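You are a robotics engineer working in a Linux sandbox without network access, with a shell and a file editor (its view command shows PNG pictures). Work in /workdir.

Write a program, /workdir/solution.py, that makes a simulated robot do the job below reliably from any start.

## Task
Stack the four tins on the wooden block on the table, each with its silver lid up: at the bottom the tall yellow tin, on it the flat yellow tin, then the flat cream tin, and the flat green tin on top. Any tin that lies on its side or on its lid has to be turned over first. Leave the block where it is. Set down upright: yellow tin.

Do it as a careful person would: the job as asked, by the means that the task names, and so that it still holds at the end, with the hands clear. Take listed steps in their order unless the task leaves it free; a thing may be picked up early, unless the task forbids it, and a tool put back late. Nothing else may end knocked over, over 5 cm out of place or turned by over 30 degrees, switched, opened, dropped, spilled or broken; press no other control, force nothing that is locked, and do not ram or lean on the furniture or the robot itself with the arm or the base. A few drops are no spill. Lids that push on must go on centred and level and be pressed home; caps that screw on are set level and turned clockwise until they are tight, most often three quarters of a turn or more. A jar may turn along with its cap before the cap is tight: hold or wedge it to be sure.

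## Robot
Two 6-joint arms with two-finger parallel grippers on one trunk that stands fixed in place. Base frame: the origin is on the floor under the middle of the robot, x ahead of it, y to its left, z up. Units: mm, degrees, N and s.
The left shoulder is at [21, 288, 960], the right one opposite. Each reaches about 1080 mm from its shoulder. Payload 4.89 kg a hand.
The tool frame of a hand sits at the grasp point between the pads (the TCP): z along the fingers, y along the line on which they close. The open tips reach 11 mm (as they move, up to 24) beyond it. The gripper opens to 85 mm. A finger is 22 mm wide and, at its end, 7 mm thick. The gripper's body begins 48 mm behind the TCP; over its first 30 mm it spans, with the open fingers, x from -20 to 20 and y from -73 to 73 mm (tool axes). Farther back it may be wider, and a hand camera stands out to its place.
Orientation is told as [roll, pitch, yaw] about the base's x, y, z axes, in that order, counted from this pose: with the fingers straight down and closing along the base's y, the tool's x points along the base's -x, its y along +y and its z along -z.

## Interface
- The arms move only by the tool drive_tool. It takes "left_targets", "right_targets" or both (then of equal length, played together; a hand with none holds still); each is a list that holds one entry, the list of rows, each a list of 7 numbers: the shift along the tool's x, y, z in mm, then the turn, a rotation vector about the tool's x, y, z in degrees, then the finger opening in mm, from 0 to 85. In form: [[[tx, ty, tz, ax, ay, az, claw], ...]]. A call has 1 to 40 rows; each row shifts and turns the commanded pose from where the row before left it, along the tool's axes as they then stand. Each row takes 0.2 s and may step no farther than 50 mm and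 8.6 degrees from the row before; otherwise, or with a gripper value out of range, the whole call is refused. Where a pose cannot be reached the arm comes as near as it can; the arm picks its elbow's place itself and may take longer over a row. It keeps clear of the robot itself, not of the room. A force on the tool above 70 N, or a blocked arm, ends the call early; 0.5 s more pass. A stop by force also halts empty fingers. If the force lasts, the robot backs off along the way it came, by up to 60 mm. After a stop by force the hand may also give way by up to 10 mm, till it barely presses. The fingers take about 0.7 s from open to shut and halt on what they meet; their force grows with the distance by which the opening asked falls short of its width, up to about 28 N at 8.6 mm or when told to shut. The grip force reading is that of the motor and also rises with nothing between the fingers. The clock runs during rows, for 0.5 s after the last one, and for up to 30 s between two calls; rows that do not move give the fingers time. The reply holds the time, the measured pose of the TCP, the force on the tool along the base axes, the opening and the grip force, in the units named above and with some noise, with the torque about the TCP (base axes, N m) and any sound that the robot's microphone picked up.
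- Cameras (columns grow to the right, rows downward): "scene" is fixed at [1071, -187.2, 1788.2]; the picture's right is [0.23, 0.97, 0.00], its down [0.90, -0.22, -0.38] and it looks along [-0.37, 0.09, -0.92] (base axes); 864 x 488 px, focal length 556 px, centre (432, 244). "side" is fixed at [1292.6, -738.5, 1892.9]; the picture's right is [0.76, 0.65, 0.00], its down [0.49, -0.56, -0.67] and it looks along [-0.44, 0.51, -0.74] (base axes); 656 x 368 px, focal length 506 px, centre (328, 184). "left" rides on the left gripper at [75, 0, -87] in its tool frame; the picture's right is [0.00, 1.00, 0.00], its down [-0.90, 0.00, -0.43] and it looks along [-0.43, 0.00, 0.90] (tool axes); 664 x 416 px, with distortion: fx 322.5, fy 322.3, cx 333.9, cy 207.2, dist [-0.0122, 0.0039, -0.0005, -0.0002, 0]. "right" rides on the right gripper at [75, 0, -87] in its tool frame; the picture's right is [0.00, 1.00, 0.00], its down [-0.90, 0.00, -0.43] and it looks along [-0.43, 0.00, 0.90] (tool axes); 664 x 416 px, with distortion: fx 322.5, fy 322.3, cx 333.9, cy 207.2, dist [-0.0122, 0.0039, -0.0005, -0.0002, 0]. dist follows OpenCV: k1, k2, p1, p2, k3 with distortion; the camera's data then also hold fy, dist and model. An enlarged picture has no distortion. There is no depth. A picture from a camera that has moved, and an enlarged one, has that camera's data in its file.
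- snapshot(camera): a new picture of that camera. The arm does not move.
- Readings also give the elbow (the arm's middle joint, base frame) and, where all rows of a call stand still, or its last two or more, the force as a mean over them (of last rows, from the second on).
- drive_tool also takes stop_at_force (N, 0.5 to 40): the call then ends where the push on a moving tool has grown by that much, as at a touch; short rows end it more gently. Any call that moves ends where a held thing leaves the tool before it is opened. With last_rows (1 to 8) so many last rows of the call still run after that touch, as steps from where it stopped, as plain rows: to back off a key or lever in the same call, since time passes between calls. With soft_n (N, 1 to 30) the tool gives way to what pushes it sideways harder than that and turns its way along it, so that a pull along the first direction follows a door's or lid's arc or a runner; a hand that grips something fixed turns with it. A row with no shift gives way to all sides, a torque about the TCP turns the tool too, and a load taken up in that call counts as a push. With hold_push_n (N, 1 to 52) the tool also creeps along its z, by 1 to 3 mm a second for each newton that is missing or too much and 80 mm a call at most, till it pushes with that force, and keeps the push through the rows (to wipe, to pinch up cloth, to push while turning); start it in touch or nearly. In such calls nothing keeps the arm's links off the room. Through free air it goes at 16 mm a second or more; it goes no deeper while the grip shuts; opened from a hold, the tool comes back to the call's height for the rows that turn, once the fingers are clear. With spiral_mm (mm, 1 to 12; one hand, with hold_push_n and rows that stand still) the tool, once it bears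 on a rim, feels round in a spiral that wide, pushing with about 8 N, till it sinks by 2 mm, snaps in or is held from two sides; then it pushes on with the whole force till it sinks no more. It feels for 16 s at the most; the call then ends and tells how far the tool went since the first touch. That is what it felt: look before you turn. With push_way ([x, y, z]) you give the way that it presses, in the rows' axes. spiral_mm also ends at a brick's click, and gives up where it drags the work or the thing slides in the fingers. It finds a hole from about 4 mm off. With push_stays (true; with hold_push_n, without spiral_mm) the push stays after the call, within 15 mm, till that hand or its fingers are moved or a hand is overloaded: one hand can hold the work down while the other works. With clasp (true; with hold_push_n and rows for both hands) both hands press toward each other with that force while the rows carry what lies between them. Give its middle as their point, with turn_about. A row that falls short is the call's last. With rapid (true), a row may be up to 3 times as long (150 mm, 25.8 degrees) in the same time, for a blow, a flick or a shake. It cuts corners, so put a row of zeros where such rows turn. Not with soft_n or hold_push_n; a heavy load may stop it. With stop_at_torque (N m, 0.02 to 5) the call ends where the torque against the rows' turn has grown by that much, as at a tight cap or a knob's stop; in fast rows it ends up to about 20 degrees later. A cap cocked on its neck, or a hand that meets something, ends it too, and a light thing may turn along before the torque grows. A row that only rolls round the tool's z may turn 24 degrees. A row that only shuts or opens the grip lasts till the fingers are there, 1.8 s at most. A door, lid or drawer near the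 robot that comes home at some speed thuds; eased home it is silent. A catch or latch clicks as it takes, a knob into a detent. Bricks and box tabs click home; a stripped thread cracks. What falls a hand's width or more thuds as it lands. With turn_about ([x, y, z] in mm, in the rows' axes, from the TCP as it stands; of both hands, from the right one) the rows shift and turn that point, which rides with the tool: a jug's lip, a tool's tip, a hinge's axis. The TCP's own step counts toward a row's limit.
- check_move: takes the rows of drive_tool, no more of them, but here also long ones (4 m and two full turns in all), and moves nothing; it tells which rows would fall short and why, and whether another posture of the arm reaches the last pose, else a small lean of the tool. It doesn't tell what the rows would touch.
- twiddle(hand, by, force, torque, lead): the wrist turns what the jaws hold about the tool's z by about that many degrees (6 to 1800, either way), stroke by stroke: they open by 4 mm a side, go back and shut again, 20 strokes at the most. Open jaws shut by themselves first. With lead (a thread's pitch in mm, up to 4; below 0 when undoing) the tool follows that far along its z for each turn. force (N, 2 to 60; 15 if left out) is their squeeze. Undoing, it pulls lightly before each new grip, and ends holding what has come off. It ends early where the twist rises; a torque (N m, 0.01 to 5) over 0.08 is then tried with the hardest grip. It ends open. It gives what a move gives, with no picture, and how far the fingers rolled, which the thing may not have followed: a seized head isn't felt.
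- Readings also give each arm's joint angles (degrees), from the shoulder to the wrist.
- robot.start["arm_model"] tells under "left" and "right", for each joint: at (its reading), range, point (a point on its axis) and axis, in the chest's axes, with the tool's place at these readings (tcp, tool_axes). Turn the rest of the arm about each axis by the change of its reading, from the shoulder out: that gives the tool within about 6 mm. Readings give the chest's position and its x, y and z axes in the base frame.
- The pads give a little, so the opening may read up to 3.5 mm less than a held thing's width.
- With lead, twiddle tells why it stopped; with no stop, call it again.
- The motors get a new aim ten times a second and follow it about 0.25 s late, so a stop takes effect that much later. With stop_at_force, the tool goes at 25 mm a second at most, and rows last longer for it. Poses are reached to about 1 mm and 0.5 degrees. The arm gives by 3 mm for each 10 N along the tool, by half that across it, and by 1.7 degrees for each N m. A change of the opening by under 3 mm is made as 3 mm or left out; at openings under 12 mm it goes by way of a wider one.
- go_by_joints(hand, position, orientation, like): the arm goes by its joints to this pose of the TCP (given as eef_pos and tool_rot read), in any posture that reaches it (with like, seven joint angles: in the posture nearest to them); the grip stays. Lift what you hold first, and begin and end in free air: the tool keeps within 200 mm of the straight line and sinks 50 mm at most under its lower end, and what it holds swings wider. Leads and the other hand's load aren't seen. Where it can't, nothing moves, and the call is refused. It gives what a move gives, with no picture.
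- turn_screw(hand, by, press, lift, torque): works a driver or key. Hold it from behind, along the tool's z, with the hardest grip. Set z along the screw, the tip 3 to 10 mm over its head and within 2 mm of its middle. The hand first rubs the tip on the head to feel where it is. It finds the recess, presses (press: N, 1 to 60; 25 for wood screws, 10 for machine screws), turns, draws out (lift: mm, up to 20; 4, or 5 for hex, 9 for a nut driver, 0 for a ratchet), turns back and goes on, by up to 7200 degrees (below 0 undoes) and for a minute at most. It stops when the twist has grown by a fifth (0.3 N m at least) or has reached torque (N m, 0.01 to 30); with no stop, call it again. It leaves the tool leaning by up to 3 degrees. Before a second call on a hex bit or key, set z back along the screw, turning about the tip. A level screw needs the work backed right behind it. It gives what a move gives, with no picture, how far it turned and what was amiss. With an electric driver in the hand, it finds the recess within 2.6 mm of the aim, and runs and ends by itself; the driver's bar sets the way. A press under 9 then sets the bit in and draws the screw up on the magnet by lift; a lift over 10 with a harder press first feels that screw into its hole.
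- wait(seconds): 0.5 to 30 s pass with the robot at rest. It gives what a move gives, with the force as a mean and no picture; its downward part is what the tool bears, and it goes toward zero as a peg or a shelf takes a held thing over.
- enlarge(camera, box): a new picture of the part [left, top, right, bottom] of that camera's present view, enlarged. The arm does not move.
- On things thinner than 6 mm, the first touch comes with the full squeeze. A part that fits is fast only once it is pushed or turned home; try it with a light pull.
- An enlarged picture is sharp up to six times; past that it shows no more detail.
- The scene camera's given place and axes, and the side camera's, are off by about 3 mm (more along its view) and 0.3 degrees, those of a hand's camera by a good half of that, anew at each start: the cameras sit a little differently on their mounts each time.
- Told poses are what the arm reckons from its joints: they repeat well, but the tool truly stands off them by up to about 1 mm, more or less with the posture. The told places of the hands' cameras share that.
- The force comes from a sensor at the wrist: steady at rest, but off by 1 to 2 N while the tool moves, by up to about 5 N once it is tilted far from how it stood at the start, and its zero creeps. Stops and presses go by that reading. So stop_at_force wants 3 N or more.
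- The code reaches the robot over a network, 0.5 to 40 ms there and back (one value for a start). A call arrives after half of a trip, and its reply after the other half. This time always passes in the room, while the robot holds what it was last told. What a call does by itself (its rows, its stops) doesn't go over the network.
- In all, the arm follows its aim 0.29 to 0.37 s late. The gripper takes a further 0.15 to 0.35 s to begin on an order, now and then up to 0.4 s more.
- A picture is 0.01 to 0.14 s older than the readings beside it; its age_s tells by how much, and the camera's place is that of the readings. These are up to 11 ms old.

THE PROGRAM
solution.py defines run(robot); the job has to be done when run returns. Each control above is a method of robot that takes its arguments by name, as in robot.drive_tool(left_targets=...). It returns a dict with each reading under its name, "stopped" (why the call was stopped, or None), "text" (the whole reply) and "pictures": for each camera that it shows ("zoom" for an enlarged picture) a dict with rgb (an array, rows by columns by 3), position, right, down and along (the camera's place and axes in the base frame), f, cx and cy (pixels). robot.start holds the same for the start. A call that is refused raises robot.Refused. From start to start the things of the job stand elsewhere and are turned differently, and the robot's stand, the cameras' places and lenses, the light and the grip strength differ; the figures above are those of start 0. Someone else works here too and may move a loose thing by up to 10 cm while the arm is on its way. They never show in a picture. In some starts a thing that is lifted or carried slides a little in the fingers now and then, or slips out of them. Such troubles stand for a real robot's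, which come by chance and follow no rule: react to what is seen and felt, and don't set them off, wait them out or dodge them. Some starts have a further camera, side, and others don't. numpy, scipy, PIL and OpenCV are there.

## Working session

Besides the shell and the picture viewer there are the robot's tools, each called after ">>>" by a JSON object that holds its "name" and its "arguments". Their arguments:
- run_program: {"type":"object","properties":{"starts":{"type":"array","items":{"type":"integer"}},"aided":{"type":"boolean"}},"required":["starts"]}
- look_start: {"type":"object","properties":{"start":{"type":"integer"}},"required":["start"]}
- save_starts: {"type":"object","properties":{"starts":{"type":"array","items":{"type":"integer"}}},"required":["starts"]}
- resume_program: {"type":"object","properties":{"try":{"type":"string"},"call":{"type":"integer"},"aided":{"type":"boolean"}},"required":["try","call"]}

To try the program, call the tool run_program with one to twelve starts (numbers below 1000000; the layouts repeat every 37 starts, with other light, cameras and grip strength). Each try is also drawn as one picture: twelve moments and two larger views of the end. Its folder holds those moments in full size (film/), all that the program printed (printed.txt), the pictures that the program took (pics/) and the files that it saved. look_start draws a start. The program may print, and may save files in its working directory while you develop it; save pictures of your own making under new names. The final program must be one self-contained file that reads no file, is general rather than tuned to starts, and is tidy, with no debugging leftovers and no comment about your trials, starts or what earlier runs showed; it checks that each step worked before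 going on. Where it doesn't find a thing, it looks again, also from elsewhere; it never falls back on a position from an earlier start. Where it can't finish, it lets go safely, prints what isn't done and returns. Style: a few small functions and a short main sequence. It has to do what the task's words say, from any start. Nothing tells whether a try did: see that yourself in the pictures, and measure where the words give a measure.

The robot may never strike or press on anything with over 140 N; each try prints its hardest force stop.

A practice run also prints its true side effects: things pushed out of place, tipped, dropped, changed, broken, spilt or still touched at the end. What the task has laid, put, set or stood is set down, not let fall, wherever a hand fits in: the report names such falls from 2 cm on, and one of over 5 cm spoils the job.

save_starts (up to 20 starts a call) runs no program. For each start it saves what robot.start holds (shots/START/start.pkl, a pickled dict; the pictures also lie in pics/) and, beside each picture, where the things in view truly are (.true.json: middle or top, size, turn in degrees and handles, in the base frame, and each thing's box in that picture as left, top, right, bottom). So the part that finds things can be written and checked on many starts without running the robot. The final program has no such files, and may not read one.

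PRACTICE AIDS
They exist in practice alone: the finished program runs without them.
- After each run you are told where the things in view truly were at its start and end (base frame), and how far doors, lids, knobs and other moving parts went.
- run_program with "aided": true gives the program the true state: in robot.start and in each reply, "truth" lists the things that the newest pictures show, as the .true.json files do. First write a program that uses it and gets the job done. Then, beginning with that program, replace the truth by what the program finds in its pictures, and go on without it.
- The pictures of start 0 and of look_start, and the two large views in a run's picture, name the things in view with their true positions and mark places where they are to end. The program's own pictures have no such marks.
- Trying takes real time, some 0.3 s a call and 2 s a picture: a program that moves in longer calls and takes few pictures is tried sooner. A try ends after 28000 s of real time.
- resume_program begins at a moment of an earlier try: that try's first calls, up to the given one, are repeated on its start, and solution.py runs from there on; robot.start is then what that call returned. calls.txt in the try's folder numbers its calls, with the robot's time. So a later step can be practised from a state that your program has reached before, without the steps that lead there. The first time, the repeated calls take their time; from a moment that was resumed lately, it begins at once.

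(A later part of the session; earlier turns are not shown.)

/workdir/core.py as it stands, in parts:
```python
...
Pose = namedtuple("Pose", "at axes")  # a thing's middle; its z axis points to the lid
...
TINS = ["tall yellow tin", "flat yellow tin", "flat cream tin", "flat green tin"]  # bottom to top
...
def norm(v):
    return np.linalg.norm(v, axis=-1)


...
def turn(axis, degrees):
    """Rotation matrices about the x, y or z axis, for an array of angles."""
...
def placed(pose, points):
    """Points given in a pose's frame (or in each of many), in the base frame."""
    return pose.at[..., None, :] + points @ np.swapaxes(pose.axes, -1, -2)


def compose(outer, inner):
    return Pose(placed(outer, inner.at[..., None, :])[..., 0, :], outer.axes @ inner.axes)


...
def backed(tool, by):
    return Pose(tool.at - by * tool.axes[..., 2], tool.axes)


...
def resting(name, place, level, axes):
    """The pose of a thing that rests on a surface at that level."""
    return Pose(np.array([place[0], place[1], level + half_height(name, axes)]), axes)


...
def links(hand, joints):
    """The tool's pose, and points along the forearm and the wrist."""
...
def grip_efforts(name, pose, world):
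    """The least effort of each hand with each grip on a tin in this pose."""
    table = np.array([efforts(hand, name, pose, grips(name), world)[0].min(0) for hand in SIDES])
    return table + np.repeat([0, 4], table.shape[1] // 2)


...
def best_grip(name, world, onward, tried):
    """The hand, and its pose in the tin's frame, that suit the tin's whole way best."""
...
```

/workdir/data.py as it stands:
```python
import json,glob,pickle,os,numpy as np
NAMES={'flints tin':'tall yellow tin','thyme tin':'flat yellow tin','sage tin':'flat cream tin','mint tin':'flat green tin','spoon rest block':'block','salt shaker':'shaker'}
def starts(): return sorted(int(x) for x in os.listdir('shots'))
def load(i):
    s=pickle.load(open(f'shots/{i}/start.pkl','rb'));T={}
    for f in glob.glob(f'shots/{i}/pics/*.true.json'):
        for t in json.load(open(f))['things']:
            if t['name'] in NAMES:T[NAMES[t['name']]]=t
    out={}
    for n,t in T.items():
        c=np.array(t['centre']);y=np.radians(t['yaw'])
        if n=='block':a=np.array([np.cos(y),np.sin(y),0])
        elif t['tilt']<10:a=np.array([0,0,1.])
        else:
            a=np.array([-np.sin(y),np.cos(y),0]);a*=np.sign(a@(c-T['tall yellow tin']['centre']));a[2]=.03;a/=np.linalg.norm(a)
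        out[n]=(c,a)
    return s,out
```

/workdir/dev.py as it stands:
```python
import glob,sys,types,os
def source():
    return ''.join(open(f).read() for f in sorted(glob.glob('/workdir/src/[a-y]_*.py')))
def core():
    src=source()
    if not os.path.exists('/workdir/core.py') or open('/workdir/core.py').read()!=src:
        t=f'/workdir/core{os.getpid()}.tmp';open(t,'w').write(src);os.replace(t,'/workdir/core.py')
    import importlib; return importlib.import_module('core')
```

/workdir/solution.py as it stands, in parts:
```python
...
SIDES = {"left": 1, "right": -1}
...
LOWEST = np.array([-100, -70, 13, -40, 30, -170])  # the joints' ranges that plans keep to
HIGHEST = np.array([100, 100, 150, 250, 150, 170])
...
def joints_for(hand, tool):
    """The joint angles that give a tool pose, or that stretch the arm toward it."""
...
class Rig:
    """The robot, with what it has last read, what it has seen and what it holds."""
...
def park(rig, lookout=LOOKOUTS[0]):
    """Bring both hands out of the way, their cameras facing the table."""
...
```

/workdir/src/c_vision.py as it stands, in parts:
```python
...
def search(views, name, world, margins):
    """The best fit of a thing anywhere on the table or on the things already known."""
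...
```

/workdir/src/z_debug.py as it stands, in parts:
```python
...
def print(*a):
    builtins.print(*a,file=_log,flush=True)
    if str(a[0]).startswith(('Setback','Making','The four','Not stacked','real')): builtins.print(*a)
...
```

```bash
cd /workdir && export OMP_NUM_THREADS=1 && cat > pb.py <<'E'
import pickle,re,dev,numpy as np,collections,sys
C=dev.core()
np.set_printoptions(precision=0,suppress=True,linewidth=200)
out=pickle.load(open(sys.argv[1]+'/probe.pkl','rb'))
print(collections.Counter(re.sub(r'[-\d.]+','#',t)[:150] for *_,t in out).most_common(12))
for hand,j0,j,t in out:
    if 'every row' in t: continue
    tool,p=C.links(hand,j)
    print(hand,j,'tcp',tool.at,'wrist',p[-1],'fore',p[6],t[:170])
E
python3 pb.py runs/013_start0 | cut -c1-330 | head -90
```

```text
[('every row is in reach', 752), ('right hand would fall short: row #, #, # (row #: the arm would meet the other arm; short by # mm and # degrees; no clear posture reaches the last pose', 36), ('right hand would fall short: row #, # (row #: the arm would meet the other arm; short by # mm and # degrees; no clear posture reaches t
right [ 35.  38.  87. 104.  97. -91.] tcp [484.   8. 814.] wrist [ 534.   80. 1040.] fore [ 535.  -83. 1074.] right hand would fall short: row 8 (row 8: the arm would meet the other arm; short by 58.0 mm and 16.0 degrees; another posture of the arm reaches the last pose)
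right [  39.   51.   68.  155.   98. -144.] tcp [691. 225. 911.] wrist [ 560.  160. 1104.] fore [ 583.    5. 1045.] right hand would fall short: row 7, 8 (row 7: the arm would meet the other arm; short by 73.0 mm and 21.0 degrees; no clear posture reaches the last pose from here; it do
right [ 53.  51.  58. 121. 107. 116.] tcp [515. 296. 890.] wrist [ 430.  301. 1117.] fore [ 479.  142. 1096.] right hand would fall short: row 5, 6, 7, 8 (row 5: the arm would meet the other arm; short by 45.0 mm and 5.0 degrees; another posture of the arm reaches the last pose)
left [ 43.  63.  16.  65. 133. -57.] tcp [ 675. -119. 1031.] wrist [ 593. -269. 1202.] fore [ 615. -105. 1227.] left hand would fall short: row 7, 8 (row 7: the arm would meet the other arm; short by 33.0 mm and 11.0 degrees; no clear posture reaches the last pose from here; it doe
right [ 36.  43.  60.  90.  82. -70.] tcp [536. 141. 924.] wrist [ 600.  145. 1158.] fore [ 601.  -20. 1180.] right hand would fall short: row 7, 8 (row 7: the arm would meet the other arm; short by 32.0 mm and 7.0 degrees; no clear posture reaches the last pose from here; it doe
right [ 52.  46.  64.  93. 138.  15.] tcp [537. 119. 931.] wrist [ 425.  270. 1084.] fore [ 473.  113. 1115.] right hand would fall short: row 5, 6, 7, 8 (row 5: the arm would meet the other arm; short by 34.0 mm and 5.0 degrees; another posture of the arm reaches the last pose)
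right [ 30.  36.  78. 159. 112. -88.] tcp [ 764.   39. 1056.] wrist [ 580.   38. 1213.] fore [ 587. -113. 1142.] right hand would fall short: row 8 (row 8: the arm would meet the other arm; short by 15.0 mm and 4.0 degrees; no clear posture reaches the last pose from here; it does w
right [  35.   46.   69.  167.   82. -150.] tcp [ 712.  238. 1029.] wrist [ 574.  103. 1174.] fore [ 601.  -42. 1094.] right hand would fall short: row 7, 8 (row 7: the arm would meet the other arm; short by 23.0 mm and 7.0 degrees; no clear posture reaches the last pose from here; it doe
left [ 50.  60.  55. 129. 104.  59.] tcp [ 568. -296.  800.] wrist [ 489. -292. 1029.] fore [ 528. -131. 1005.] left hand would fall short: row 6, 7, 8 (row 6: the arm would meet the other arm; short by 43.0 mm and 2.0 degrees; another posture of the arm reaches the last pose)
right [ 52.  66.  36. 110. 136.  45.] tcp [644. 256. 889.] wrist [ 493.  347. 1055.] fore [ 537.  186. 1043.] right hand would fall short: row 5, 6, 7, 8 (row 5: the arm would meet the other arm; short by 38.0 mm and 3.0 degrees; another posture of the arm reaches the last pose)
right [33. 36. 69. 80. 99. 71.] tcp [524.  -2. 948.] wrist [ 586.   86. 1165.] fore [ 583.  -76. 1206.] right hand would fall short: row 8 (row 8: the arm would meet the other arm; short by 40.0 mm and 5.0 degrees; no clear posture reaches the last pose from here; it does w
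right [ 48.  48.  33.  58. 117. 143.] tcp [ 524.  122. 1072.] wrist [ 497.  258. 1270.] fore [ 533.   99. 1308.] right hand would fall short: row 6, 7, 8 (row 6: the arm would meet the other arm; short by 43.0 mm and 9.0 degrees; no clear posture reaches the last pose from here)
left [ 45.  56.  22.  70. 101. -27.] tcp [ 568. -204. 1032.] wrist [ 560. -260. 1267.] fore [ 584.  -95. 1282.] left hand would fall short: row 7, 8 (row 7: the arm would meet the other arm; short by 21.0 mm and 4.0 degrees; no clear posture reaches the last pose from here; it does
right [ 41.  60.  75. 202. 126.  72.] tcp [721. 139. 906.] wrist [492. 129. 984.] fore [549.   1. 892.] right hand would fall short: row 6, 7, 8 (row 6: the arm would meet the other arm; short by 12.0 mm and 2.0 degrees; another posture of the arm reaches the last pose)
left [ 46.  48.  39.  95.  96. -15.] tcp [ 562. -260. 1045.] wrist [ 521. -252. 1284.] fore [ 549.  -88. 1270.] left hand would fall short: row 8 (row 8: the arm would meet the other arm; short by 61.0 mm and 8.0 degrees; no clear posture reaches the last pose from here; it does wi
left [ 43.  58.  47. 109. 146. -33.] tcp [ 724. -113.  956.] wrist [ 579. -252. 1092.] fore [ 598.  -86. 1084.] left hand would fall short: row 7, 8 (row 7: the arm would meet the other arm; short by 48.0 mm and 10.0 degrees; no clear posture reaches the last pose from here; it doe
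right [ 44.  52.  62.  73. 122. -34.] tcp [515.  26. 848.] wrist [ 521.  210. 1004.] fore [ 559.   61. 1069.] right hand would fall short: row 6, 7, 8 (row 6: the arm would meet the other arm; short by 37.0 mm and 8.0 degrees; no clear posture reaches the last pose from here; it 
right [ 44.  52.  37.  80. 111. -61.] tcp [595. 163. 989.] wrist [ 562.  250. 1213.] fore [ 584.   85. 1229.] right hand would fall short: row 6, 7, 8 (row 6: the arm would meet the other arm; short by 15.0 mm and 3.0 degrees; no clear posture reaches the last pose from here)
right [ 42.  36.  76. 136.  76.   1.] tcp [525. 260. 989.] wrist [ 490.  152. 1203.] fore [ 513.   -8. 1161.] right hand would fall short: row 6, 7, 8 (row 6: the arm would meet the other arm; short by 40.0 mm and 4.0 degrees; no clear posture reaches the last pose from here; it 
left [ 46.  45.  45.  59. 135. 150.] tcp [ 562.  -54. 1066.] wrist [ 499. -236. 1213.] fore [ 537.  -81. 1264.] left hand would fall short: row 8 (row 8: the arm would meet the other arm; short by 14.0 mm and 6.0 degrees; no clear posture reaches the last pose from here; it does wi
left [ 49.  62.  14.  65. 136. -69.] tcp [ 636. -169. 1071.] wrist [ 525. -309. 1235.] fore [ 561. -147. 1254.] left hand would fall short: row 6, 7, 8 (row 6: the arm would meet the other arm; short by 18.0 mm and 6.0 degrees; no clear posture reaches the last pose from here; it d
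right [ 43.  47.  50. 104. 108.  88.] tcp [628. 184. 980.] wrist [ 558.  219. 1209.] fore [ 576.   54. 1197.] right hand would fall short: row 6, 7, 8 (row 6: the arm would meet the other arm; short by 13.0 mm and 1.0 degrees; no clear posture reaches the last pose from here)
right [ 52.  30.  75. 110. 138. 117.] tcp [ 534.  106. 1076.] wrist [ 384.  206. 1238.] fore [ 427.   44. 1229.] right hand would fall short: row 6, 7, 8 (row 6: the arm would meet the other arm; short by 44.0 mm and 9.0 degrees; another posture of the arm reaches the last pose)
left [ 41.  51.  51. 105.  90. -47.] tcp [ 588. -225.  903.] wrist [ 582. -218. 1145.] fore [ 595.  -52. 1141.] left hand would fall short: row 7, 8 (row 7: the arm would meet the other arm; short by 18.0 mm and 3.0 degrees; no clear posture reaches the last pose from here; it does
left [ 43.  58.  34.  98.  90. 143.] tcp [ 605. -283.  945.] wrist [ 586. -263. 1186.] fore [ 606.  -97. 1174.] left hand would fall short: row 7, 8 (row 7: the arm would meet the other arm; short by 52.0 mm and 10.0 degrees; no clear posture reaches the last pose from here; it doe
left [ 40.  50.  52.  86. 111. -31.] tcp [597. -94. 913.] wrist [ 588. -201. 1130.] fore [ 601.  -36. 1157.] left hand would fall short: row 8 (row 8: the arm would meet the other arm; short by 48.0 mm and 10.0 degrees; no clear posture reaches the last pose from here; it does w
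left [ 44.  61.  34. 102.  88. -45.] tcp [ 603. -297.  896.] wrist [ 590. -274. 1136.] fore [ 611. -109. 1126.] left hand would fall short: row 6, 7, 8 (row 6: the arm would meet the other arm; short by 6.0 mm and 1.0 degrees; no clear posture reaches the last pose from here; it do
right [ 43.  47.  43.  72. 134. -22.] tcp [ 623.   65. 1053.] wrist [ 546.  226. 1217.] fore [ 570.   63. 1249.] right hand would fall short: row 6, 7, 8 (row 6: the arm would meet the other arm; short by 16.0 mm and 3.0 degrees; no clear posture reaches the last pose from here)
left [ 39.  52.  62. 118.  92.  71.] tcp [ 616. -185.  836.] wrist [ 594. -180. 1077.] fore [ 600.  -14. 1069.] left hand would fall short: row 8 (row 8: the arm would meet the other arm; short by 27.0 mm and 2.0 degrees; no clear posture reaches the last pose from here; it does wi
right [ 41.  46.  59. 116. 105. -17.] tcp [641. 176. 951.] wrist [ 564.  193. 1180.] fore [ 577.   28. 1159.] right hand would fall short: row 6, 7, 8 (row 6: the arm would meet the other arm; short by 11.0 mm and 1.0 degrees; no clear posture reaches the last pose from here; it 
right [ 35.  32.  90. 137.  87.  55.] tcp [564. 108. 905.] wrist [ 520.   62. 1139.] fore [ 517. -103. 1113.] right hand would fall short: row 7, 8 (row 7: the arm would meet the other arm; short by 6.0 mm and 0.0 degrees; no clear posture reaches the last pose from here; it does
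left [  46.   66.   29.   87.   99. -105.] tcp [ 577. -253.  843.] wrist [ 576. -303. 1079.] fore [ 603. -139. 1094.] left hand would fall short: row 6, 7, 8 (row 6: the arm would meet the other arm; short by 30.0 mm and 8.0 degrees; no clear posture reaches the last pose from here; it d
left [ 49.  71.  27.  73. 142. 137.] tcp [ 635. -163.  861.] wrist [ 531. -336.  995.] fore [ 574. -180. 1038.] left hand would fall short: row 5, 6, 7, 8 (row 5: the arm would meet the other arm; short by 9.0 mm and 2.0 degrees; another posture of the arm reaches the last pose)
right [  49.   58.   46.  133.  140. -162.] tcp [ 693.  228. 1013.] wrist [ 502.  292. 1148.] fore [ 546.  139. 1098.] right hand would fall short: row 5, 6, 7, 8 (row 5: the arm would meet the other arm; short by 11.0 mm and 4.0 degrees; no clear posture reaches the last pose from here; 
right [ 36.  28.  68. 109.  99.  40.] tcp [ 604.   89. 1084.] wrist [ 539.   88. 1317.] fore [ 538.  -77. 1294.] right hand would fall short: row 8 (row 8: the arm would meet the other arm; short by 38.0 mm and 2.0 degrees; no clear posture reaches the last pose from here; it does w
right [  43.   30.   80.  126.  140. -157.] tcp [ 623.   35. 1070.] wrist [ 465.  141. 1220.] fore [ 486.  -23. 1192.] right hand would fall short: row 7, 8 (row 7: the arm would meet the other arm; short by 50.0 mm and 25.0 degrees; no clear posture reaches the last pose from here; it do
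right [ 36.  35.  72.  40. 138.  80.] tcp [ 497. -154. 1039.] wrist [ 510.   79. 1102.] fore [ 559.  -52. 1194.] right hand would fall short: row 7, 8 (row 7: the arm would meet the other arm; short by 19.0 mm and 11.0 degrees; no clear posture reaches the last pose from here; it do
left [41. 53. 24. 78. 89. 96.] tcp [ 598. -221. 1057.] wrist [ 598. -218. 1299.] fore [ 610.  -51. 1298.] left hand would fall short: row 8 (row 8: the arm would meet the other arm; short by 25.0 mm and 3.0 degrees; no clear posture reaches the last pose from here; it does wi
right [ 61.  46.  86. 175. 144.  53.] tcp [485. 223. 961.] wrist [ 267.  232. 1064.] fore [349. 104. 995.] right hand would fall short: row 5, 6, 7, 8 (row 5: the arm would meet the other arm; short by 78.0 mm and 10.0 degrees; another posture of the arm reaches the last pose)
left [ 51.  40.  54. 100. 114. 154.] tcp [ 526. -217. 1049.] wrist [ 433. -261. 1269.] fore [ 475.  -99. 1258.] left hand would fall short: row 7, 8 (row 7: the arm would meet the other arm; short by 15.0 mm and 4.0 degrees; no clear posture reaches the last pose from here; it does
right [ 34.  55.  57. 185.  89. -26.] tcp [ 786.  241. 1075.] wrist [ 597.  108. 1148.] fore [ 648.  -20. 1053.] right hand would fall short: row 8 (row 8: the arm would meet the other arm; short by 63.0 mm and 10.0 degrees; no clear posture reaches the last pose from here; it does 
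right [ 45.  36.  78.  63. 146. 115.] tcp [508. -63. 980.] wrist [ 438.  153. 1065.] fore [ 489.   14. 1142.] right hand would fall short: row 6, 7, 8 (row 6: the arm would meet the other arm; short by 35.0 mm and 13.0 degrees; another posture of the arm reaches the last pose)
right [ 55.  77.  26.  39. 140.  77.] tcp [501. 126. 807.] wrist [427. 347. 874.] fore [513. 235. 965.] right hand would fall short: row 5, 6, 7, 8 (row 5: the arm would meet the other arm; short by 54.0 mm and 9.0 degrees; another posture of the arm reaches the last pose)
right [ 45.  49.  83. 178.  93.  -3.] tcp [581. 268. 880.] wrist [ 449.  156. 1049.] fore [494.  12. 977.] right hand would fall short: row 6, 7, 8 (row 6: the arm would meet the other arm; short by 68.0 mm and 7.0 degrees; another posture of the arm reaches the last pose)
right [  41.   61.   55.   61.  135. -119.] tcp [564. -24. 814.] wrist [557. 197. 912.] fore [603.  59. 994.] right hand would fall short: row 7, 8 (row 7: the arm would meet the other arm; short by 53.0 mm and 24.0 degrees; another posture of the arm reaches the last pose)
right [ 35.  39.  87. 155. 105. 134.] tcp [663.  89. 905.] wrist [ 535.   76. 1109.] fore [ 540.  -84. 1061.] right hand would fall short: row 7, 8 (row 7: the arm would meet the other arm; short by 19.0 mm and 5.0 degrees; no clear posture reaches the last pose from here; it doe
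right [ 47.  62.  34.  68. 128.  19.] tcp [590. 127. 896.] wrist [ 544.  296. 1062.] fore [ 582.  141. 1111.] right hand would fall short: row 6, 7, 8 (row 6: the arm would meet the other arm; short by 63.0 mm and 8.0 degrees; no clear posture reaches the last pose from here; it 
right [ 42.  44.  58. 126. 132. 113.] tcp [ 703.  130. 1066.] wrist [ 538.  199. 1229.] fore [ 562.   39. 1187.] right hand would fall short: row 6, 7, 8 (row 6: the arm would meet the other arm; short by 16.0 mm and 3.0 degrees; no clear posture reaches the last pose from here)
right [ 42.  57.  23.  68. 126. 119.] tcp [ 655.  111. 1047.] wrist [ 590.  245. 1238.] fore [ 608.   80. 1260.] right hand would fall short: row 7, 8 (row 7: the arm would meet the other arm; short by 58.0 mm and 10.0 degrees; no clear posture reaches the last pose from here)
right [ 49.  64.  21.  41. 129.   3.] tcp [540. 107. 973.] wrist [ 513.  306. 1108.] fore [ 567.  164. 1178.] right hand would fall short: row 6, 7, 8 (row 6: the arm would meet the other arm; short by 51.0 mm and 9.0 degrees; no clear posture reaches the last pose from here; it 
right [  40.   29.   83.  140.   95. -140.] tcp [ 573.  164. 1014.] wrist [ 475.  109. 1228.] fore [ 494.  -51. 1182.] right hand would fall short: row 7, 8 (row 7: the arm would meet the other arm; short by 62.0 mm and 22.0 degrees; no clear posture reaches the last pose from here; it do
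right [ 49.  51.  52. 103.  87. 150.] tcp [489. 289. 896.] wrist [ 499.  279. 1137.] fore [ 533.  115. 1137.] right hand would fall short: row 5, 6, 7, 8 (row 5: the arm would meet the other arm; short by 4.0 mm and 1.0 degrees; no clear posture reaches the last pose from here; i
right [49. 44. 38. 86. 90.  9.] tcp [ 486.  270. 1088.] wrist [ 475.  257. 1329.] fore [ 510.   94. 1322.] right hand would fall short: row 6, 7, 8 (row 6: the arm would meet the other arm; short by 64.0 mm and 5.0 degrees; no clear posture reaches the last pose from here)
right [  37.   39.   84.  119.   84. -170.] tcp [507. 114. 834.] wrist [ 537.  103. 1074.] fore [ 537.  -64. 1081.] right hand would fall short: row 7, 8 (row 7: the arm would meet the other arm; short by 35.0 mm and 14.0 degrees; no clear posture reaches the last pose from here; it do
right [ 49.  37.  54. 104. 106.  22.] tcp [ 527.  233. 1089.] wrist [ 443.  234. 1316.] fore [ 482.   73. 1293.] right hand would fall short: row 6, 7, 8 (row 6: the arm would meet the other arm; short by 62.0 mm and 3.0 degrees; no clear posture reaches the last pose from here; it 
right [ 37.  30.  89. 108.  99.  66.] tcp [484.  22. 882.] wrist [ 498.   81. 1116.] fore [ 501.  -85. 1136.] right hand would fall short: row 7, 8 (row 7: the arm would meet the other arm; short by 29.0 mm and 2.0 degrees; no clear posture reaches the last pose from here; it doe
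right [ 39.  35.  65. 108.  63. 147.] tcp [ 501.  244. 1040.] wrist [ 546.  139. 1253.] fore [ 552.  -27. 1239.] right hand would fall short: row 7, 8 (row 7: the arm would meet the other arm; short by 49.0 mm and 9.0 degrees; no clear posture reaches the last pose from here)
left [ 40.  57.  31.  37. 102. -39.] tcp [489. -45. 981.] wrist [ 598. -201. 1131.] fore [ 635.  -57. 1208.] left hand would fall short: row 7, 8 (row 7: the arm would meet the other arm; short by 4.0 mm and 2.0 degrees; no clear posture reaches the last pose from here; it does 
right [ 35.  32.  63.  68. 102.  17.] tcp [ 504.  -14. 1025.] wrist [ 564.   91. 1234.] fore [ 568.  -69. 1281.] right hand would fall short: row 8 (row 8: the arm would meet the other arm; short by 39.0 mm and 5.0 degrees; no clear posture reaches the last pose from here; it does w
right [  32.   34.   92.  135.   89. -122.] tcp [572.  69. 860.] wrist [ 541.   44. 1099.] fore [ 530. -122. 1082.] right hand would fall short: row 8 (row 8: the arm would meet the other arm; short by 5.0 mm and 2.0 degrees; no clear posture reaches the last pose from here; it does wi
left [  44.   49.   43.   99.   84. -142.] tcp [ 561. -274. 1000.] wrist [ 556. -236. 1239.] fore [ 576.  -71. 1226.] left hand would fall short: row 8 (row 8: the arm would meet the other arm; short by 51.0 mm and 20.0 degrees; no clear posture reaches the last pose from here; it does w
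right [ 48.  44.  83. 177.  98.  24.] tcp [554. 288. 950.] wrist [ 407.  172. 1103.] fore [ 465.   36. 1026.] right hand would fall short: row 5, 6, 7, 8 (row 5: the arm would meet the other arm; short by 11.0 mm and 1.0 degrees; another posture of the arm reaches the last pose)
right [ 36.  43.  66. 144.  76. 164.] tcp [ 659.  252. 1014.] wrist [ 582.  126. 1205.] fore [ 595.  -31. 1146.] right hand would fall short: row 7, 8 (row 7: the arm would meet the other arm; short by 31.0 mm and 7.0 degrees; no clear posture reaches the last pose from here; it doe
right [ 31.  33.  92. 144.  96. 113.] tcp [627.  48. 902.] wrist [ 546.   27. 1129.] fore [ 534. -136. 1096.] right hand would fall short: row 8 (row 8: the arm would meet the other arm; short by 3.0 mm and 1.0 degrees; no clear posture reaches the last pose from here; it does wi
right [  41.   27.   74.   82.  121. -136.] tcp [ 507.  -13. 1037.] wrist [ 474.  125. 1233.] fore [ 492.  -38. 1266.] right hand would fall short: row 7, 8 (row 7: the arm would meet the other arm; short by 29.0 mm and 17.0 degrees; no clear posture reaches the last pose from here; it do
right [ 44.  34.  66. 106. 108. 145.] tcp [ 560.  143. 1026.] wrist [ 490.  179. 1255.] fore [ 511.   13. 1244.] right hand would fall short: row 6, 7, 8 (row 6: the arm would meet the other arm; short by 20.0 mm and 4.0 degrees; no clear posture reaches the last pose from here; it 
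right [ 37.  43.  55.  81.  95. -34.] tcp [554.  92. 952.] wrist [ 597.  153. 1182.] fore [ 602.  -11. 1211.] right hand would fall short: row 7, 8 (row 7: the arm would meet the other arm; short by 30.0 mm and 5.0 degrees; no clear posture reaches the last pose from here; it doe
right [ 44.  59.  26.  75. 104. -97.] tcp [590. 200. 969.] wrist [ 578.  269. 1201.] fore [ 600.  104. 1218.] right hand would fall short: row 6, 7, 8 (row 6: the arm would meet the other arm; short by 16.0 mm and 4.0 degrees; no clear posture reaches the last pose from here)
right [ 44.  29.  63. 101. 103.  95.] tcp [ 537.  143. 1098.] wrist [ 473.  158. 1331.] fore [ 494.   -7. 1315.] right hand would fall short: row 7, 8 (row 7: the arm would meet the other arm; short by 58.0 mm and 7.0 degrees; no clear posture reaches the last pose from here; it doe
right [ 49.  58.  59.  68. 129.  -8.] tcp [487.  51. 809.] wrist [463. 257. 932.] fore [ 522.  120. 1008.] right hand would fall short: row 5, 6, 7, 8 (row 5: the arm would meet the other arm; short by 13.0 mm and 3.0 degrees; another posture of the arm reaches the last pose)
right [ 51.  39.  93. 166. 123.  55.] tcp [530. 170. 913.] wrist [ 357.  164. 1082.] fore [ 409.   15. 1026.] right hand would fall short: row 5, 6, 7, 8 (row 5: the arm would meet the other arm; short by 11.0 mm and 1.0 degrees; another posture of the arm reaches the last pose)
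right [ 45.  55.  28.  86. 130.  20.] tcp [ 669.  170. 1071.] wrist [ 552.  271. 1257.] fore [ 577.  106. 1252.] right hand would fall short: row 6, 7, 8 (row 6: the arm would meet the other arm; short by 26.0 mm and 2.0 degrees; no clear posture reaches the last pose from here)
right [  47.   57.   13.   59.  100. -116.] tcp [ 521.  215. 1065.] wrist [ 521.  279. 1298.] fore [ 554.  116. 1318.] right hand would fall short: row 6, 7, 8 (row 6: the arm would meet the other arm; short by 45.0 mm and 13.0 degrees; no clear posture reaches the last pose from here)
left [ 43.  47.  37.  85.  91. -10.] tcp [ 562. -221. 1052.] wrist [ 556. -223. 1294.] fore [ 574.  -56. 1292.] left hand would fall short: row 8 (row 8: the arm would meet the other arm; short by 26.0 mm and 3.0 degrees; no clear posture reaches the last pose from here; it does wi
left [ 39.  52.  52.  67. 128.  19.] tcp [598.   6. 910.] wrist [ 596. -183. 1062.] fore [ 618.  -29. 1123.] left hand would fall short: row 8 (row 8: the arm would meet the other arm; short by 26.0 mm and 6.0 degrees; no clear posture reaches the last pose from here; it does wi
right [ 42.  46.  84. 168.  83. -14.] tcp [573. 254. 872.] wrist [ 484.  135. 1062.] fore [ 513.  -18. 1002.] right hand would fall short: row 6, 7, 8 (row 6: the arm would meet the other arm; short by 30.0 mm and 3.0 degrees; another posture of the arm reaches the last pose)
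right [  34.   24.   78.  114.   88. -164.] tcp [ 563.   95. 1051.] wrist [ 529.   59. 1287.] fore [ 523. -107. 1267.] right hand would fall short: row 8 (row 8: the arm would meet the other arm; short by 12.0 mm and 6.0 degrees; no clear posture reaches the last pose from here; it does w
right [ 36.  43.  60. 143. 109.  35.] tcp [ 752.  152. 1080.] wrist [ 584.  128. 1253.] fore [ 602.  -25. 1188.] right hand would fall short: row 7, 8 (row 7: the arm would meet the other arm; short by 20.0 mm and 2.0 degrees; no clear posture reaches the last pose from here; it doe
right [ 46.  30.  78. 146. 109. 131.] tcp [ 579.  196. 1084.] wrist [ 424.  152. 1265.] fore [ 466.    2. 1204.] right hand would fall short: row 7, 8 (row 7: the arm would meet the other arm; short by 70.0 mm and 14.0 degrees; no clear posture reaches the last pose from here; it do
right [ 44.  50.  52. 107.  94. -32.] tcp [577. 242. 925.] wrist [ 550.  237. 1165.] fore [ 571.   71. 1155.] right hand would fall short: row 6, 7, 8 (row 6: the arm would meet the other arm; short by 42.0 mm and 5.0 degrees; no clear posture reaches the last pose from here; it 
right [ 37.  45.  73. 162.  99.  71.] tcp [708. 192. 976.] wrist [ 551.  123. 1146.] fore [ 576.  -27. 1076.] right hand would fall short: row 7, 8 (row 7: the arm would meet the other arm; short by 51.0 mm and 6.0 degrees; no clear posture reaches the last pose from here; it doe
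right [ 46.  58.  51. 123. 113. 148.] tcp [641. 241. 862.] wrist [ 537.  270. 1079.] fore [ 566.  107. 1056.] right hand would fall short: row 6, 7, 8 (row 6: the arm would meet the other arm; short by 76.0 mm and 13.0 degrees; no clear posture reaches the last pose from here; it
left [40. 45. 58. 98. 90. 68.] tcp [ 560. -170.  921.] wrist [ 576. -185. 1162.] fore [ 585.  -19. 1171.] left hand would fall short: row 8 (row 8: the arm would meet the other arm; short by 27.0 mm and 2.0 degrees; no clear posture reaches the last pose from here; it does wi
left [  31.   41.   97.  151.  147. -124.] tcp [666. 136. 881.] wrist [ 537.  -24. 1009.] fore [523. 141. 988.] left hand would fall short: row 8 (row 8: the arm would meet the robot's body; short by 5.0 mm and 4.0 degrees; no clear posture reaches the last pose from here; it does 
right [ 41.  51.  57. 103.  90. -45.] tcp [555. 196. 857.] wrist [ 573.  210. 1098.] fore [ 587.   43. 1107.] right hand would fall short: row 6, 7, 8 (row 6: the arm would meet the other arm; short by 25.0 mm and 4.0 degrees; no clear posture reaches the last pose from here; it 
right [ 40.  29.  92. 131.  92. -24.] tcp [497. 113. 908.] wrist [ 462.   93. 1146.] fore [ 473.  -73. 1130.] right hand would fall short: row 7, 8 (row 7: the arm would meet the other arm; short by 46.0 mm and 6.0 degrees; another posture of the arm reaches the last pose)
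right [  49.   35.   85.  124.  112. -127.] tcp [483. 135. 891.] wrist [ 405.  184. 1115.] fore [ 441.   21. 1109.] right hand would fall short: row 5, 6, 7, 8 (row 5: the arm would meet the other arm; short by 4.0 mm and 1.0 degrees; another posture of the arm reaches the last pose)
right [ 40.  58.  55.  98. 113. 139.] tcp [616. 102. 795.] wrist [ 596.  211. 1010.] fore [ 609.   46. 1036.] right hand would fall short: row 7, 8 (row 7: the arm would meet the other arm; short by 66.0 mm and 11.0 degrees; another posture of the arm reaches the last pose)
right [ 39.  47.  76. 153.  68. -34.] tcp [568. 287. 901.] wrist [ 535.  145. 1094.] fore [ 554.  -13. 1043.] right hand would fall short: row 6, 7, 8 (row 6: the arm would meet the other arm; short by 5.0 mm and 1.0 degrees; no clear posture reaches the last pose from here; it dException ignored on flushing sys.stdout:
BrokenPipeError: [Errno 32] Broken pipe
```

```bash
cd /workdir && export OMP_NUM_THREADS=1 && cat > pb.py <<'E'
import pickle,re,dev,numpy as np,collections,sys
C=dev.core()
np.set_printoptions(precision=0,suppress=True,linewidth=200)
out=pickle.load(open(sys.argv[1]+'/probe.pkl','rb'))
def selfd(hand,j):
    tool,p=C.links(hand,j)
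    seg=p[0]+np.linspace(0,1,50)[:,None]*(p[6]-p[0])
    cam=C.placed(tool,np.array([[82.,0,-102],[0,0,-115],[0,60,-60],[0,-60,-60]]))
    return np.array([C.norm(seg-c).min() for c in cam])
for hand,j0,j,t in out:
    if 'every row' in t or 'other arm' in t: continue
    tool,p=C.links(hand,j)
    print(hand,j,'d',selfd(hand,j),'wrist',p[-1],t[26:100])
ok=[(selfd(h,j)[0],j) for h,j0,j,t in out if 'every row' in t]
ok.sort(key=lambda a:a[0])
for d,j in ok[:12]: print('ok',round(d),j)
ok.sort(key=lambda a:-a[1][4])
for d,j in ok[:12]: print('ok',round(d),j)
E
python3 pb.py runs/013_start0 | cut -c1-200 | head -50
```

```text
left [  31.   41.   97.  151.  147. -124.] d [148. 124. 196.  94.] wrist [ 537.  -24. 1009.] : row 8 (row 8: the arm would meet the robot's body; short by 5.0 mm and 4
ok 53 [ 21.  32. 119. 147. 145. -38.]
ok 56 [ 30.  28. 116. 158. 144. -35.]
ok 59 [ 41.  46.  98. 150. 142. -44.]
ok 64 [ 25.  17. 106. 145. 148. -12.]
ok 65 [ 14.  33. 118. 131. 140. -31.]
ok 66 [ 56.  52.  82. 178. 147. -12.]
ok 67 [ 10.  58. 116. 237. 142. -72.]
ok 69 [ 43.  52.  72. 143. 141. -58.]
ok 78 [ 17.  26. 104. 111. 143.  -8.]
ok 78 [  5.  35. 113. 154. 138. -64.]
ok 80 [ 42.  55.  70. 191. 136. -21.]
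ok 81 [ 34.  36.  96. 186. 135. -64.]
ok 195 [ 51.  55. 108. 229. 149. 107.]
ok 206 [  4.  45. 117. 208. 148. 141.]
ok 182 [  4.  42. 132. 230. 148.  86.]
ok 64 [ 25.  17. 106. 145. 148. -12.]
ok 207 [  4.  25. 123. 169. 147. 135.]
ok 66 [ 56.  52.  82. 178. 147. -12.]
ok 95 [ 59.  54.  59. 155. 147. -83.]
ok 155 [  42.   65.   55.  185.  146. -129.]
ok 131 [  21.   24.   79.   54.  146. -109.]
ok 53 [ 21.  32. 119. 147. 145. -38.]
ok 132 [  19.   36.  101.  142.  145. -110.]
ok 162 [  41.   37.   96.  104.  145. -135.]
```

```bash
cd /workdir && export OMP_NUM_THREADS=1 && sed -n 25,40p runs/012_start10/debug.txt | cut -c1-220; ls runs/012_start10; python3 - <<'E'
import pickle,dev,numpy as np
C=dev.core()
np.set_printoptions(precision=0,suppress=True,linewidth=200)
import collections
allj=[]
import glob
for f in glob.glob('runs/01[012]*/log.pkl'):
    L=pickle.load(open(f,'rb'))
    for e in L:
        for h in C.SIDES:
            allj.append(e['readings'][h+'_joint angles'])
allj=np.array(allj);print(allj.shape,allj.min(0),allj.max(0))
print(np.percentile(allj[:,5],[1,5,50,95,99]))
E
```

```text
    call 36 t=76.5 None {'right hand out of reach, approached as far as the arm can': "row 23 (row 23: the arm would meet the robot's body; short by 16.0 mm and 1.0 degrees)"} [691.7, -300.7, 928.5] [0.6, 2.5, -0.8] 85.3
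Setback in set-up the right hand fell short
[36-37 t=79.0 cpu 0] recover 
[38-42 t=85.2 cpu 1] survey blo:0.75/5123 yel:0.67/4008 yel:0.59/2563 cre:0.56/2492 gre:0.67/2626 sha:0.39/2559
      block err[-0.4  1.9  0. ] tilt 0/0 | tyel err[-1.   0.1 -0. ] tilt 90/89 | fyel err[1.  1.6 0. ] tilt 0/0 | fcre err[-1.9  1.4  0. ] tilt 90/88 | fgre err[-0.6  0.  -0. ] tilt 90/88 | shaker err[3.1 5.8 0. ] tilt 0
    call 43 t=91.9 None {'right hand out of reach, approached as far as the arm can': "row 23 (row 23: the arm would meet the robot's body; short by 15.0 mm and 1.0 degrees)"} [692.2, -299.2, 927.8] [0.9, 2.8, -0.8] 85.3
Setback in set-up the right hand fell short
[43-44 t=94.4 cpu 0] recover 
[45-49 t=100.4 cpu 1] survey blo:0.74/5123 yel:0.67/4007 yel:0.59/2563 cre:0.56/2491 gre:0.67/2626 sha:0.39/2559
      block err[-0.6  1.8  0. ] tilt 0/0 | tyel err[-1.   0.2 -0. ] tilt 90/89 | fyel err[1.  1.6 0. ] tilt 0/0 | fcre err[-1.8  1.3  0. ] tilt 90/88 | fgre err[-0.5  0.  -0. ] tilt 90/88 | shaker err[3.5 6.1 0. ] tilt 0
[50-51 t=106.3 cpu 0] look_closely flat yellow tin yel:0.57/459 [ 794.2 -339.2  785. ] [0. 0. 1.] err[ 0.2 -1.2  0. ]
      c54 t=114.7 rows 8 claw 54 gap 66.0 grip 19.2 [786.4, -339.3, 799.4] [0.7, 1.4, 3.1]
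      c56 t=116.9 rows 7 claw 54 gap 66.0 grip 20.3 [786.8, -339.5, 841.4] [0.8, 1.6, 0.7]
[56-57 t=116.9 cpu 0] has_slid False q 0.51/0.51 of 305 in tool [ 2.2 -2.  18.6] e=-45.0 gap 66.0 firm True fyel err[ 3.5 -1.5 -0.3] tilt 0/0
[49-57 t=116.9 cpu 1] pick_up flat yellow tin ASIDE right in tool [ 2.2 -2.  18.6] e=-45.0 gap 66.0 firm True q [ -6.  41. 109. 195.  86.  -4.]
  best_stop haste 0.3 from [ 798.5 -341.5  826.7] [-0. -0.  1.] -> [ 800. -320.  793.] [-0.9 -0.3  0. ] q [ -6.  46. 109. 202.  82. 151.] cpu 0
calls.txt
debug.txt
film
film.png
log.pkl
pics
printed.txt
solution.py
(2746, 7) [ -35.  -25.    0.   19.   57.   35. -164.] [ 44.  81.   0. 125. 202. 143. 160.]
[ 57.  60.  61.  94. 121.]
```

```bash
cd /workdir && cat scen.py | head -70; sed -n 30,42p runs/012_start10/calls.txt | cut -c1-250
```

```text
# ======== scenario set-up
def _force(rig,name,pose):
    global stops
    real=stops
    def fake(n,world,m,onto):
        return [pose],np.zeros(1),grip_efforts(n,pose,world)
    for _ in range(3):
        try:
            look_around(rig);stops=fake;pick_up(rig,name,False)
            hand=rig.held.hand
            for _ in range(5):
                target,tool=best_stop(rig.held,rig.world,[pose],[0],.3)
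                if carry(rig,raised(tool,lift(name,target,rig.world))) and lower(rig,target): break
            rig.world[name]=target;let_go(rig,hand);stops=real;return
        except Trouble as e:
            stops=real;print('Setback in set-up',e);recover(rig)
def _lying(n,x,y,h): return resting(n,[x,y],TABLE,turn('z',h)@turn('y',90))
def _on(n,x,y,level=TABLE,flip=0): return resting(n,[x,y],level,turn('x',flip))
T,Y,C,G=TINS
_main=_run
def _run(robot):
    rig=Rig(robot);robot.rig=rig;look_around(rig);b=rig.world['block'].at;w=dict(rig.world)
    key=min(SCEN,key=lambda k:norm(np.array(k)-b[:2]))
    for n,p in SCEN[key](b,w): _force(rig,n,p)
    park(rig);print('Making a fresh start')
    robot.start=dict(rig.readings,pictures={c:0 for c in robot.start['pictures'] if c!='side'})
    _main(robot)
SCEN={(830,-138):lambda b,w:[(T,_lying(T,790,170,170)),(Y,_lying(Y,800,-320,200)),(Y,_on(Y,850,-320,flip=180)),(C,_on(C,900,20,flip=180))],
 (819,100):lambda b,w:[(T,_on(T,b[0],b[1],800)),(C,_on(C,800,-80)),(C,_on(C,b[0],b[1],900)),(G,_lying(G,760,260,60)),(G,_on(G,780,260)),(Y,_on(Y,780,260,810))],
 (711,-66):lambda b,w:[(T,_on(T,820,330)),(C,_on(C,760,120)),(G,_lying(G,860,100,200)),(G,_on(G,880,100)),(G,_on(G,b[0]+85,b[1]-12)),(T,_on(T,b[0],b[1],800)),(Y,_on(Y,b[0],b[1],900)),(C,_on(C,b[0],b[1],950))],
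 (894,-110):lambda b,w:[(T,_on(T,b[0]+22,b[1]+3,800)),(Y,_on(Y,b[0]+22,b[1]+3,900))]}
30 62.6 s drive_tool
31 69.8 s drive_tool
32 69.8 s snapshot
33 70.0 s snapshot
34 70.1 s snapshot
35 70.3 s snapshot
36 76.5 s drive_tool
37 79.0 s wait
38 85.2 s drive_tool
39 85.2 s snapshot
40 85.4 s snapshot
41 85.6 s snapshot
42 85.7 s snapshot
```

```bash
cd /workdir && export OMP_NUM_THREADS=1 && python3 - <<'E'
import dev
src=dev.source()
src+='''

import pickle
def run(robot):
    rig=Rig(robot); rng=np.random.default_rng(1); out=[]
    park(rig)
    while len(out)<2500:
        hand=["left","right"][len(out)%2]; side=SIDES[hand]
        j=rng.uniform(LOWEST,HIGHEST)
        if rng.random()<.5: j[4]=rng.uniform(115,150)
        tool,p=links(hand,j)
        if not(520<tool.at[0]<1100 and -250<side*tool.at[1]<500 and 780<tool.at[2]<1250 and tool.axes[2,2]<-0.15): continue
        if p[:,2].min()<800: continue
        now=rig.tool(hand); j0=joints_for(hand,now)
        P=links(hand,j0+np.linspace(0,1,9)[:,None]*(j-j0))[0]
        A=np.vstack([now.at,P.at[1:]]);R=np.vstack([[now.axes],P.axes[1:]]);back=np.swapaxes(R[:-1],1,2)
        rows=np.c_[(back@np.diff(A,axis=0)[...,None])[...,0],Rotation.from_matrix(back@R[1:]).as_rotvec(degrees=True),[85]*len(back)]
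        try:
            r=robot.check_move(**{hand+"_targets":[rows.tolist()]}); t=r["text"]
        except robot.Refused as e: t="REFUSED "+str(e)
        out.append((hand,j0,j,t))
    pickle.dump(out,open("probe.pkl","wb"))
'''
open('solution.py','w').write(src)
E
```

```text
(no output)
```

>>> {"name": "run_program", "arguments": {"starts": [0], "aided": true}}

```text
start 0: the program ran to its end; ended at 58 s after 2502 calls; force stops 0; side effects: none; picture: runs/014_start0/film.png
truly, at the start (base frame, mm): flints tin middle [963.0, 30.0, 810.0], turned -165.0 degrees; spoon rest block middle [928.0, -300.0, 780.0], turned -132.0 degrees; thyme tin middle [783.0, -358.0, 785.0], turned -155.0 degrees; sage tin middle [1001.0, -27.0, 793.0], turned -166.0 degrees; mint tin middle [960.0, 96.0, 793.0], turned -165.0 degrees
truly, at the end (base frame, mm): flints tin middle [963.0, 30.0, 810.0], turned -165.0 degrees; spoon rest block middle [928.0, -300.0, 780.0], turned -132.0 degrees; thyme tin middle [783.0, -358.0, 785.0], turned -155.0 degrees; sage tin middle [1001.0, -27.0, 793.0], turned -166.0 degrees; mint tin middle [960.0, 96.0, 793.0], turned -165.0 degrees
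```

```bash
cd /workdir && export OMP_NUM_THREADS=1 && cat > pb.py <<'E'
import pickle,re,dev,numpy as np,collections,sys
C=dev.core()
np.set_printoptions(precision=0,suppress=True,linewidth=200)
out=pickle.load(open(sys.argv[1]+'/probe.pkl','rb'))
print(collections.Counter((re.search(r'\(row \d+: ([^;]*)',t) or [0,t[:30]])[1] for *_,t in out))
n=0
for hand,j0,j,t in out:
    if 'body' not in t: continue
    tool,p=C.links(hand,j)
    n+=1
    if n<45: print(hand[0],j,'wrist',p[-1],'fore',p[6],re.search(r'row [\d, ]*',t)[0],re.search(r'short by [\d.]*',t)[0])
E
python3 pb.py runs/014_start0 | cut -c1-160 | head -50
```

```text
Counter({'every row is in reach': 2480, "the arm would meet the robot's body": 19, 'the arm would meet the other arm': 1})
r [ 34.  38.  74. 103. 150.  49.] wrist [ 589.   91. 1125.] fore [ 581.  -75. 1142.] row 8  short by 25.0
l [   4.   45.   93.  160.  150. -126.] wrist [ 705.  243. 1007.] fore [621. 383. 969.] row 8  short by 16.0
l [ 48.  43.  49. 139. 150.  75.] wrist [ 462. -228. 1327.] fore [ 516.  -87. 1255.] row 8  short by 49.0
l [ 40.  49.  92. 168. 148.  43.] wrist [ 477. -101.  983.] fore [494.  59. 937.] row 8  short by 12.0
r [  6.  36.  60. 114. 148.  51.] wrist [ 780. -212. 1291.] fore [ 699. -355. 1260.] row 8  short by 11.0
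l [  28.   77.   34.  158.  150. -116.] wrist [749. -93. 983.] fore [750.  58. 911.] row 8  short by 47.0
r [   7.   58.   20.    6.  148. -138.] wrist [ 812. -199. 1177.] fore [ 797. -336. 1272.] row 7, 8  short by 6.0
l [  7.  52.  44.  27. 147. -93.] wrist [ 799.  195. 1089.] fore [ 780.  333. 1182.] row 8  short by 11.0
l [ 19.  65.  21.  80. 150.  72.] wrist [ 843.    4. 1156.] fore [ 793.  164. 1166.] row 8  short by 14.0
r [ 49.  74.  37. 181. 149.  76.] wrist [ 491.  277. 1026.] fore [569. 163. 932.] row 8  short by 13.0
l [ 42.  55.  18.  11. 135.  73.] wrist [ 537. -197. 1234.] fore [ 592.  -67. 1322.] row 8  short by 16.0
l [  10.   63.   16.    9.  140. -136.] wrist [ 822.  154. 1136.] fore [ 812.  292. 1230.] row 8  short by 40.0
l [ 40.  31.  69. 144. 146.  64.] wrist [ 495. -117. 1324.] fore [ 526.   32. 1256.] row 8  short by 4.0
l [   5.   61.   61.   82.  149. -125.] wrist [827. 214. 899.] fore [762. 355. 962.] row 8  short by 9.0
r [   7.    4.  121.  156.  149. -106.] wrist [ 477. -237. 1207.] fore [ 408. -380. 1156.] row 8  short by 5.0
r [  11.   35.   67.  105.  150. -108.] wrist [ 750. -154. 1236.] fore [ 676. -304. 1229.] row 8  short by 15.0
l [  33.   80.   16.   30.  147. -119.] wrist [ 696. -159.  900.] fore [736. -24. 992.] row 8  short by 6.0
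r [  56.   45.   47.  109.  150. -148.] wrist [ 395.  306. 1280.] fore [ 451.  151. 1251.] row 8  short by 31.0
r [ 39.  53.  15.  -2. 147.  69.] wrist [ 548.  145. 1271.] fore [ 606.   19. 1365.] row 7, 8  short by 21.0
```

```bash
cd /workdir && export OMP_NUM_THREADS=1 && python3 - <<'E'
import pickle,dev,numpy as np
C=dev.core()
np.set_printoptions(precision=0,suppress=True,linewidth=200)
L=pickle.load(open('runs/012_start10/log.pkl','rb'))
e=[e for e in L if e['n']==39][0]
w={k:C.Pose(*v) for k,v in e['world'].items()}
Y=C.TINS[1]
pose=C.resting(Y,[800,-320],C.TABLE,C.turn('z',200)@C.turn('y',90))
tried=[]
for _ in range(3):
    hand,hold=C.best_grip(Y,w,C.grip_efforts(Y,pose,w),tried)
    tool=C.compose(w[Y],hold);so=C.backed(tool,90)
    print(hand,tool.at,so.at,C.joints_for(hand,so),C.joints_for(hand,tool),np.round(100*tool.axes[:,2]))
    print(C.links(hand,C.joints_for(hand,so))[1][[0,6,8,11]])
E
```

```text
right [ 795. -336.  791.] [ 756. -269.  836.] [  18.   50.   91.  162.  148. -113.] [  12.   58.   88.  174.  145. -124.] [ 43. -75. -50.]
[[ 372. -319. 1231.]
 [ 603. -244.  923.]
 [ 562. -116.  923.]
 [ 651.  -87.  957.]]
right [ 795. -336.  791.] [ 756. -269.  836.] [  18.   50.   91.  162.  148. -113.] [  12.   58.   88.  174.  145. -124.] [ 43. -75. -50.]
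[[ 372. -319. 1231.]
 [ 603. -244.  923.]
 [ 562. -116.  923.]
 [ 651.  -87.  957.]]
right [ 786. -336.  799.] [ 723. -336.  863.] [ -6.  33. 120. 198.  86.  -4.] [ -5.  46. 108. 200.  86.  -4.] [ 71.   0. -71.]
[[ 293. -444. 1314.]
 [ 467. -462.  964.]
 [ 481. -329.  964.]
 [ 552. -336. 1034.]]
```

```bash
cd /workdir && cat mc3.py | head -50; echo; cat tp.py | head -50
```

```text
import sys
from tp import *
rng=np.random.default_rng(int(sys.argv[1]));tot=0;cnt={}
for i in range(int(sys.argv[1]),20,2):
    w0=world_of(load(i)[1])
    for k,name in enumerate(TINS):
        w1=built_up(w0,k)
        for r in range(12):
            while True:
                a=rng.uniform(0,360);p=Pose(w1[name].at+rng.uniform(40,100)*turn('z',a)[:,0],turn('z',rng.uniform(-20,20))@w1[name].axes)
                h=SHAPES[name].height/2;pts=placed(p,np.vstack([skin(name)[0]+z*UP for z in(-h,0,h)]))
                if min(distance(o,q,pts).min() for o,q in without(w1,name).items())>3 and p.at[0]>640: break
            w={**w1,name:p};tot+=1
            if can_take(name,w): res='deep' if np.isfinite(grip_efforts(name,p,w)[:,:len(grips(name).at)//2]).any() else 'shallow'
            else:
                n,o=next_move(w);res='aside' if not o else 'FAIL'
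                print(i,name,w1[name].at[:2],p.at[:2].round(),p.axes[:,2],res,n)
            cnt[res]=cnt.get(res,0)+1
print(cnt)

import sys,time,dev
C=dev.core()
from core import *
from data import load
np.set_printoptions(precision=1,suppress=True,linewidth=200)
def world_of(T):
    w={}
    for n,(c,a) in T.items():
        y=np.degrees(np.arctan2(a[1],a[0]))
        w[n]=Pose(c,turn('z',y) if n=='block' else np.eye(3) if a[2]>.5 else turn('z',y)@turn('y',90))
    return w
cells=grid(SEARCH_X,SEARCH_Y,[TABLE]);M=np.maximum(np.min([cells[:,0]-600,1400-cells[:,0],470-cells[:,1],cells[:,1]+590],0),0)
def park_pose(hand):
    x,y,z,yaw,tilt=LOOKOUTS[0];side=SIDES[hand]
    return Pose(np.array([x, side * y, z], float), turn("z", -side * yaw) @ turn("y", -tilt) @ DOWN)
def step(w,paths=True):
    name,onto=next_move(w)
    hand,hold=best_grip(name,w,stops(name,w,M,onto)[2],[])
    t0=compose(w[name],hold);q0=raised(t0,lift(name,w[name],w));held=Held(hand,name,invert(hold));rest=without(w,name)
    up={**w,name:compose(q0,held.pose)}
    target,t1=best_stop(held,up,*stops(name,up,M,onto)[:2],.3);q1=raised(t1,lift(name,target,w))
    sh=SHAPES[name];load=placed(held.pose,np.vstack([skin(name)[0][::3]+z*UP for z in np.linspace(-sh.height/2,sh.height/2,3)]))
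    if paths:
        path_to(hand,park_pose(hand),backed(t0,STANDOFF),w,85);path_to(hand,q0,q1,rest,70,load);path_to(hand,backed(t1,STANDOFF),park_pose(hand),{**w,name:target},85)
    e=np.degrees(np.arctan2(held.pose.axes[0,2],-held.pose.axes[2,2]));shallow=min(norm(grips(name).at-(turn('z',np.arange(0,360,15))@hold.at)[:,None]).min(0).argsort()[:1])>=len(grips(name).at)//2
    w[name]=target
    return f'{name[0]}{name[5]}{"" if onto else "!"}:{hand[0]}'+('F' if abs(hold.axes[2,1])>.7 else f'{e:.0f}')+'s'*bool(shallow)+('' if target.at[2]>820 else '>'+'DLU'[round(target.axes[2,2])+1])
def simulate(w,paths=True,until=None):
    out=[]
    try:
        while stack(w)[1:]!=TINS and until not in stack(w):
            if len(out)>14: out.append('FAIL loop');break
            out.append(step(w,paths))
    except Trouble as e: out.append('FAIL '+str(e)[:22])
    return out
if __name__=='__main__':
  for i in map(int,sys.argv[1:]):
    t=time.time();o=simulate(world_of(load(i)[1]));print(i,'%.0fs'%(time.time()-t));print(' '.join(o))
```

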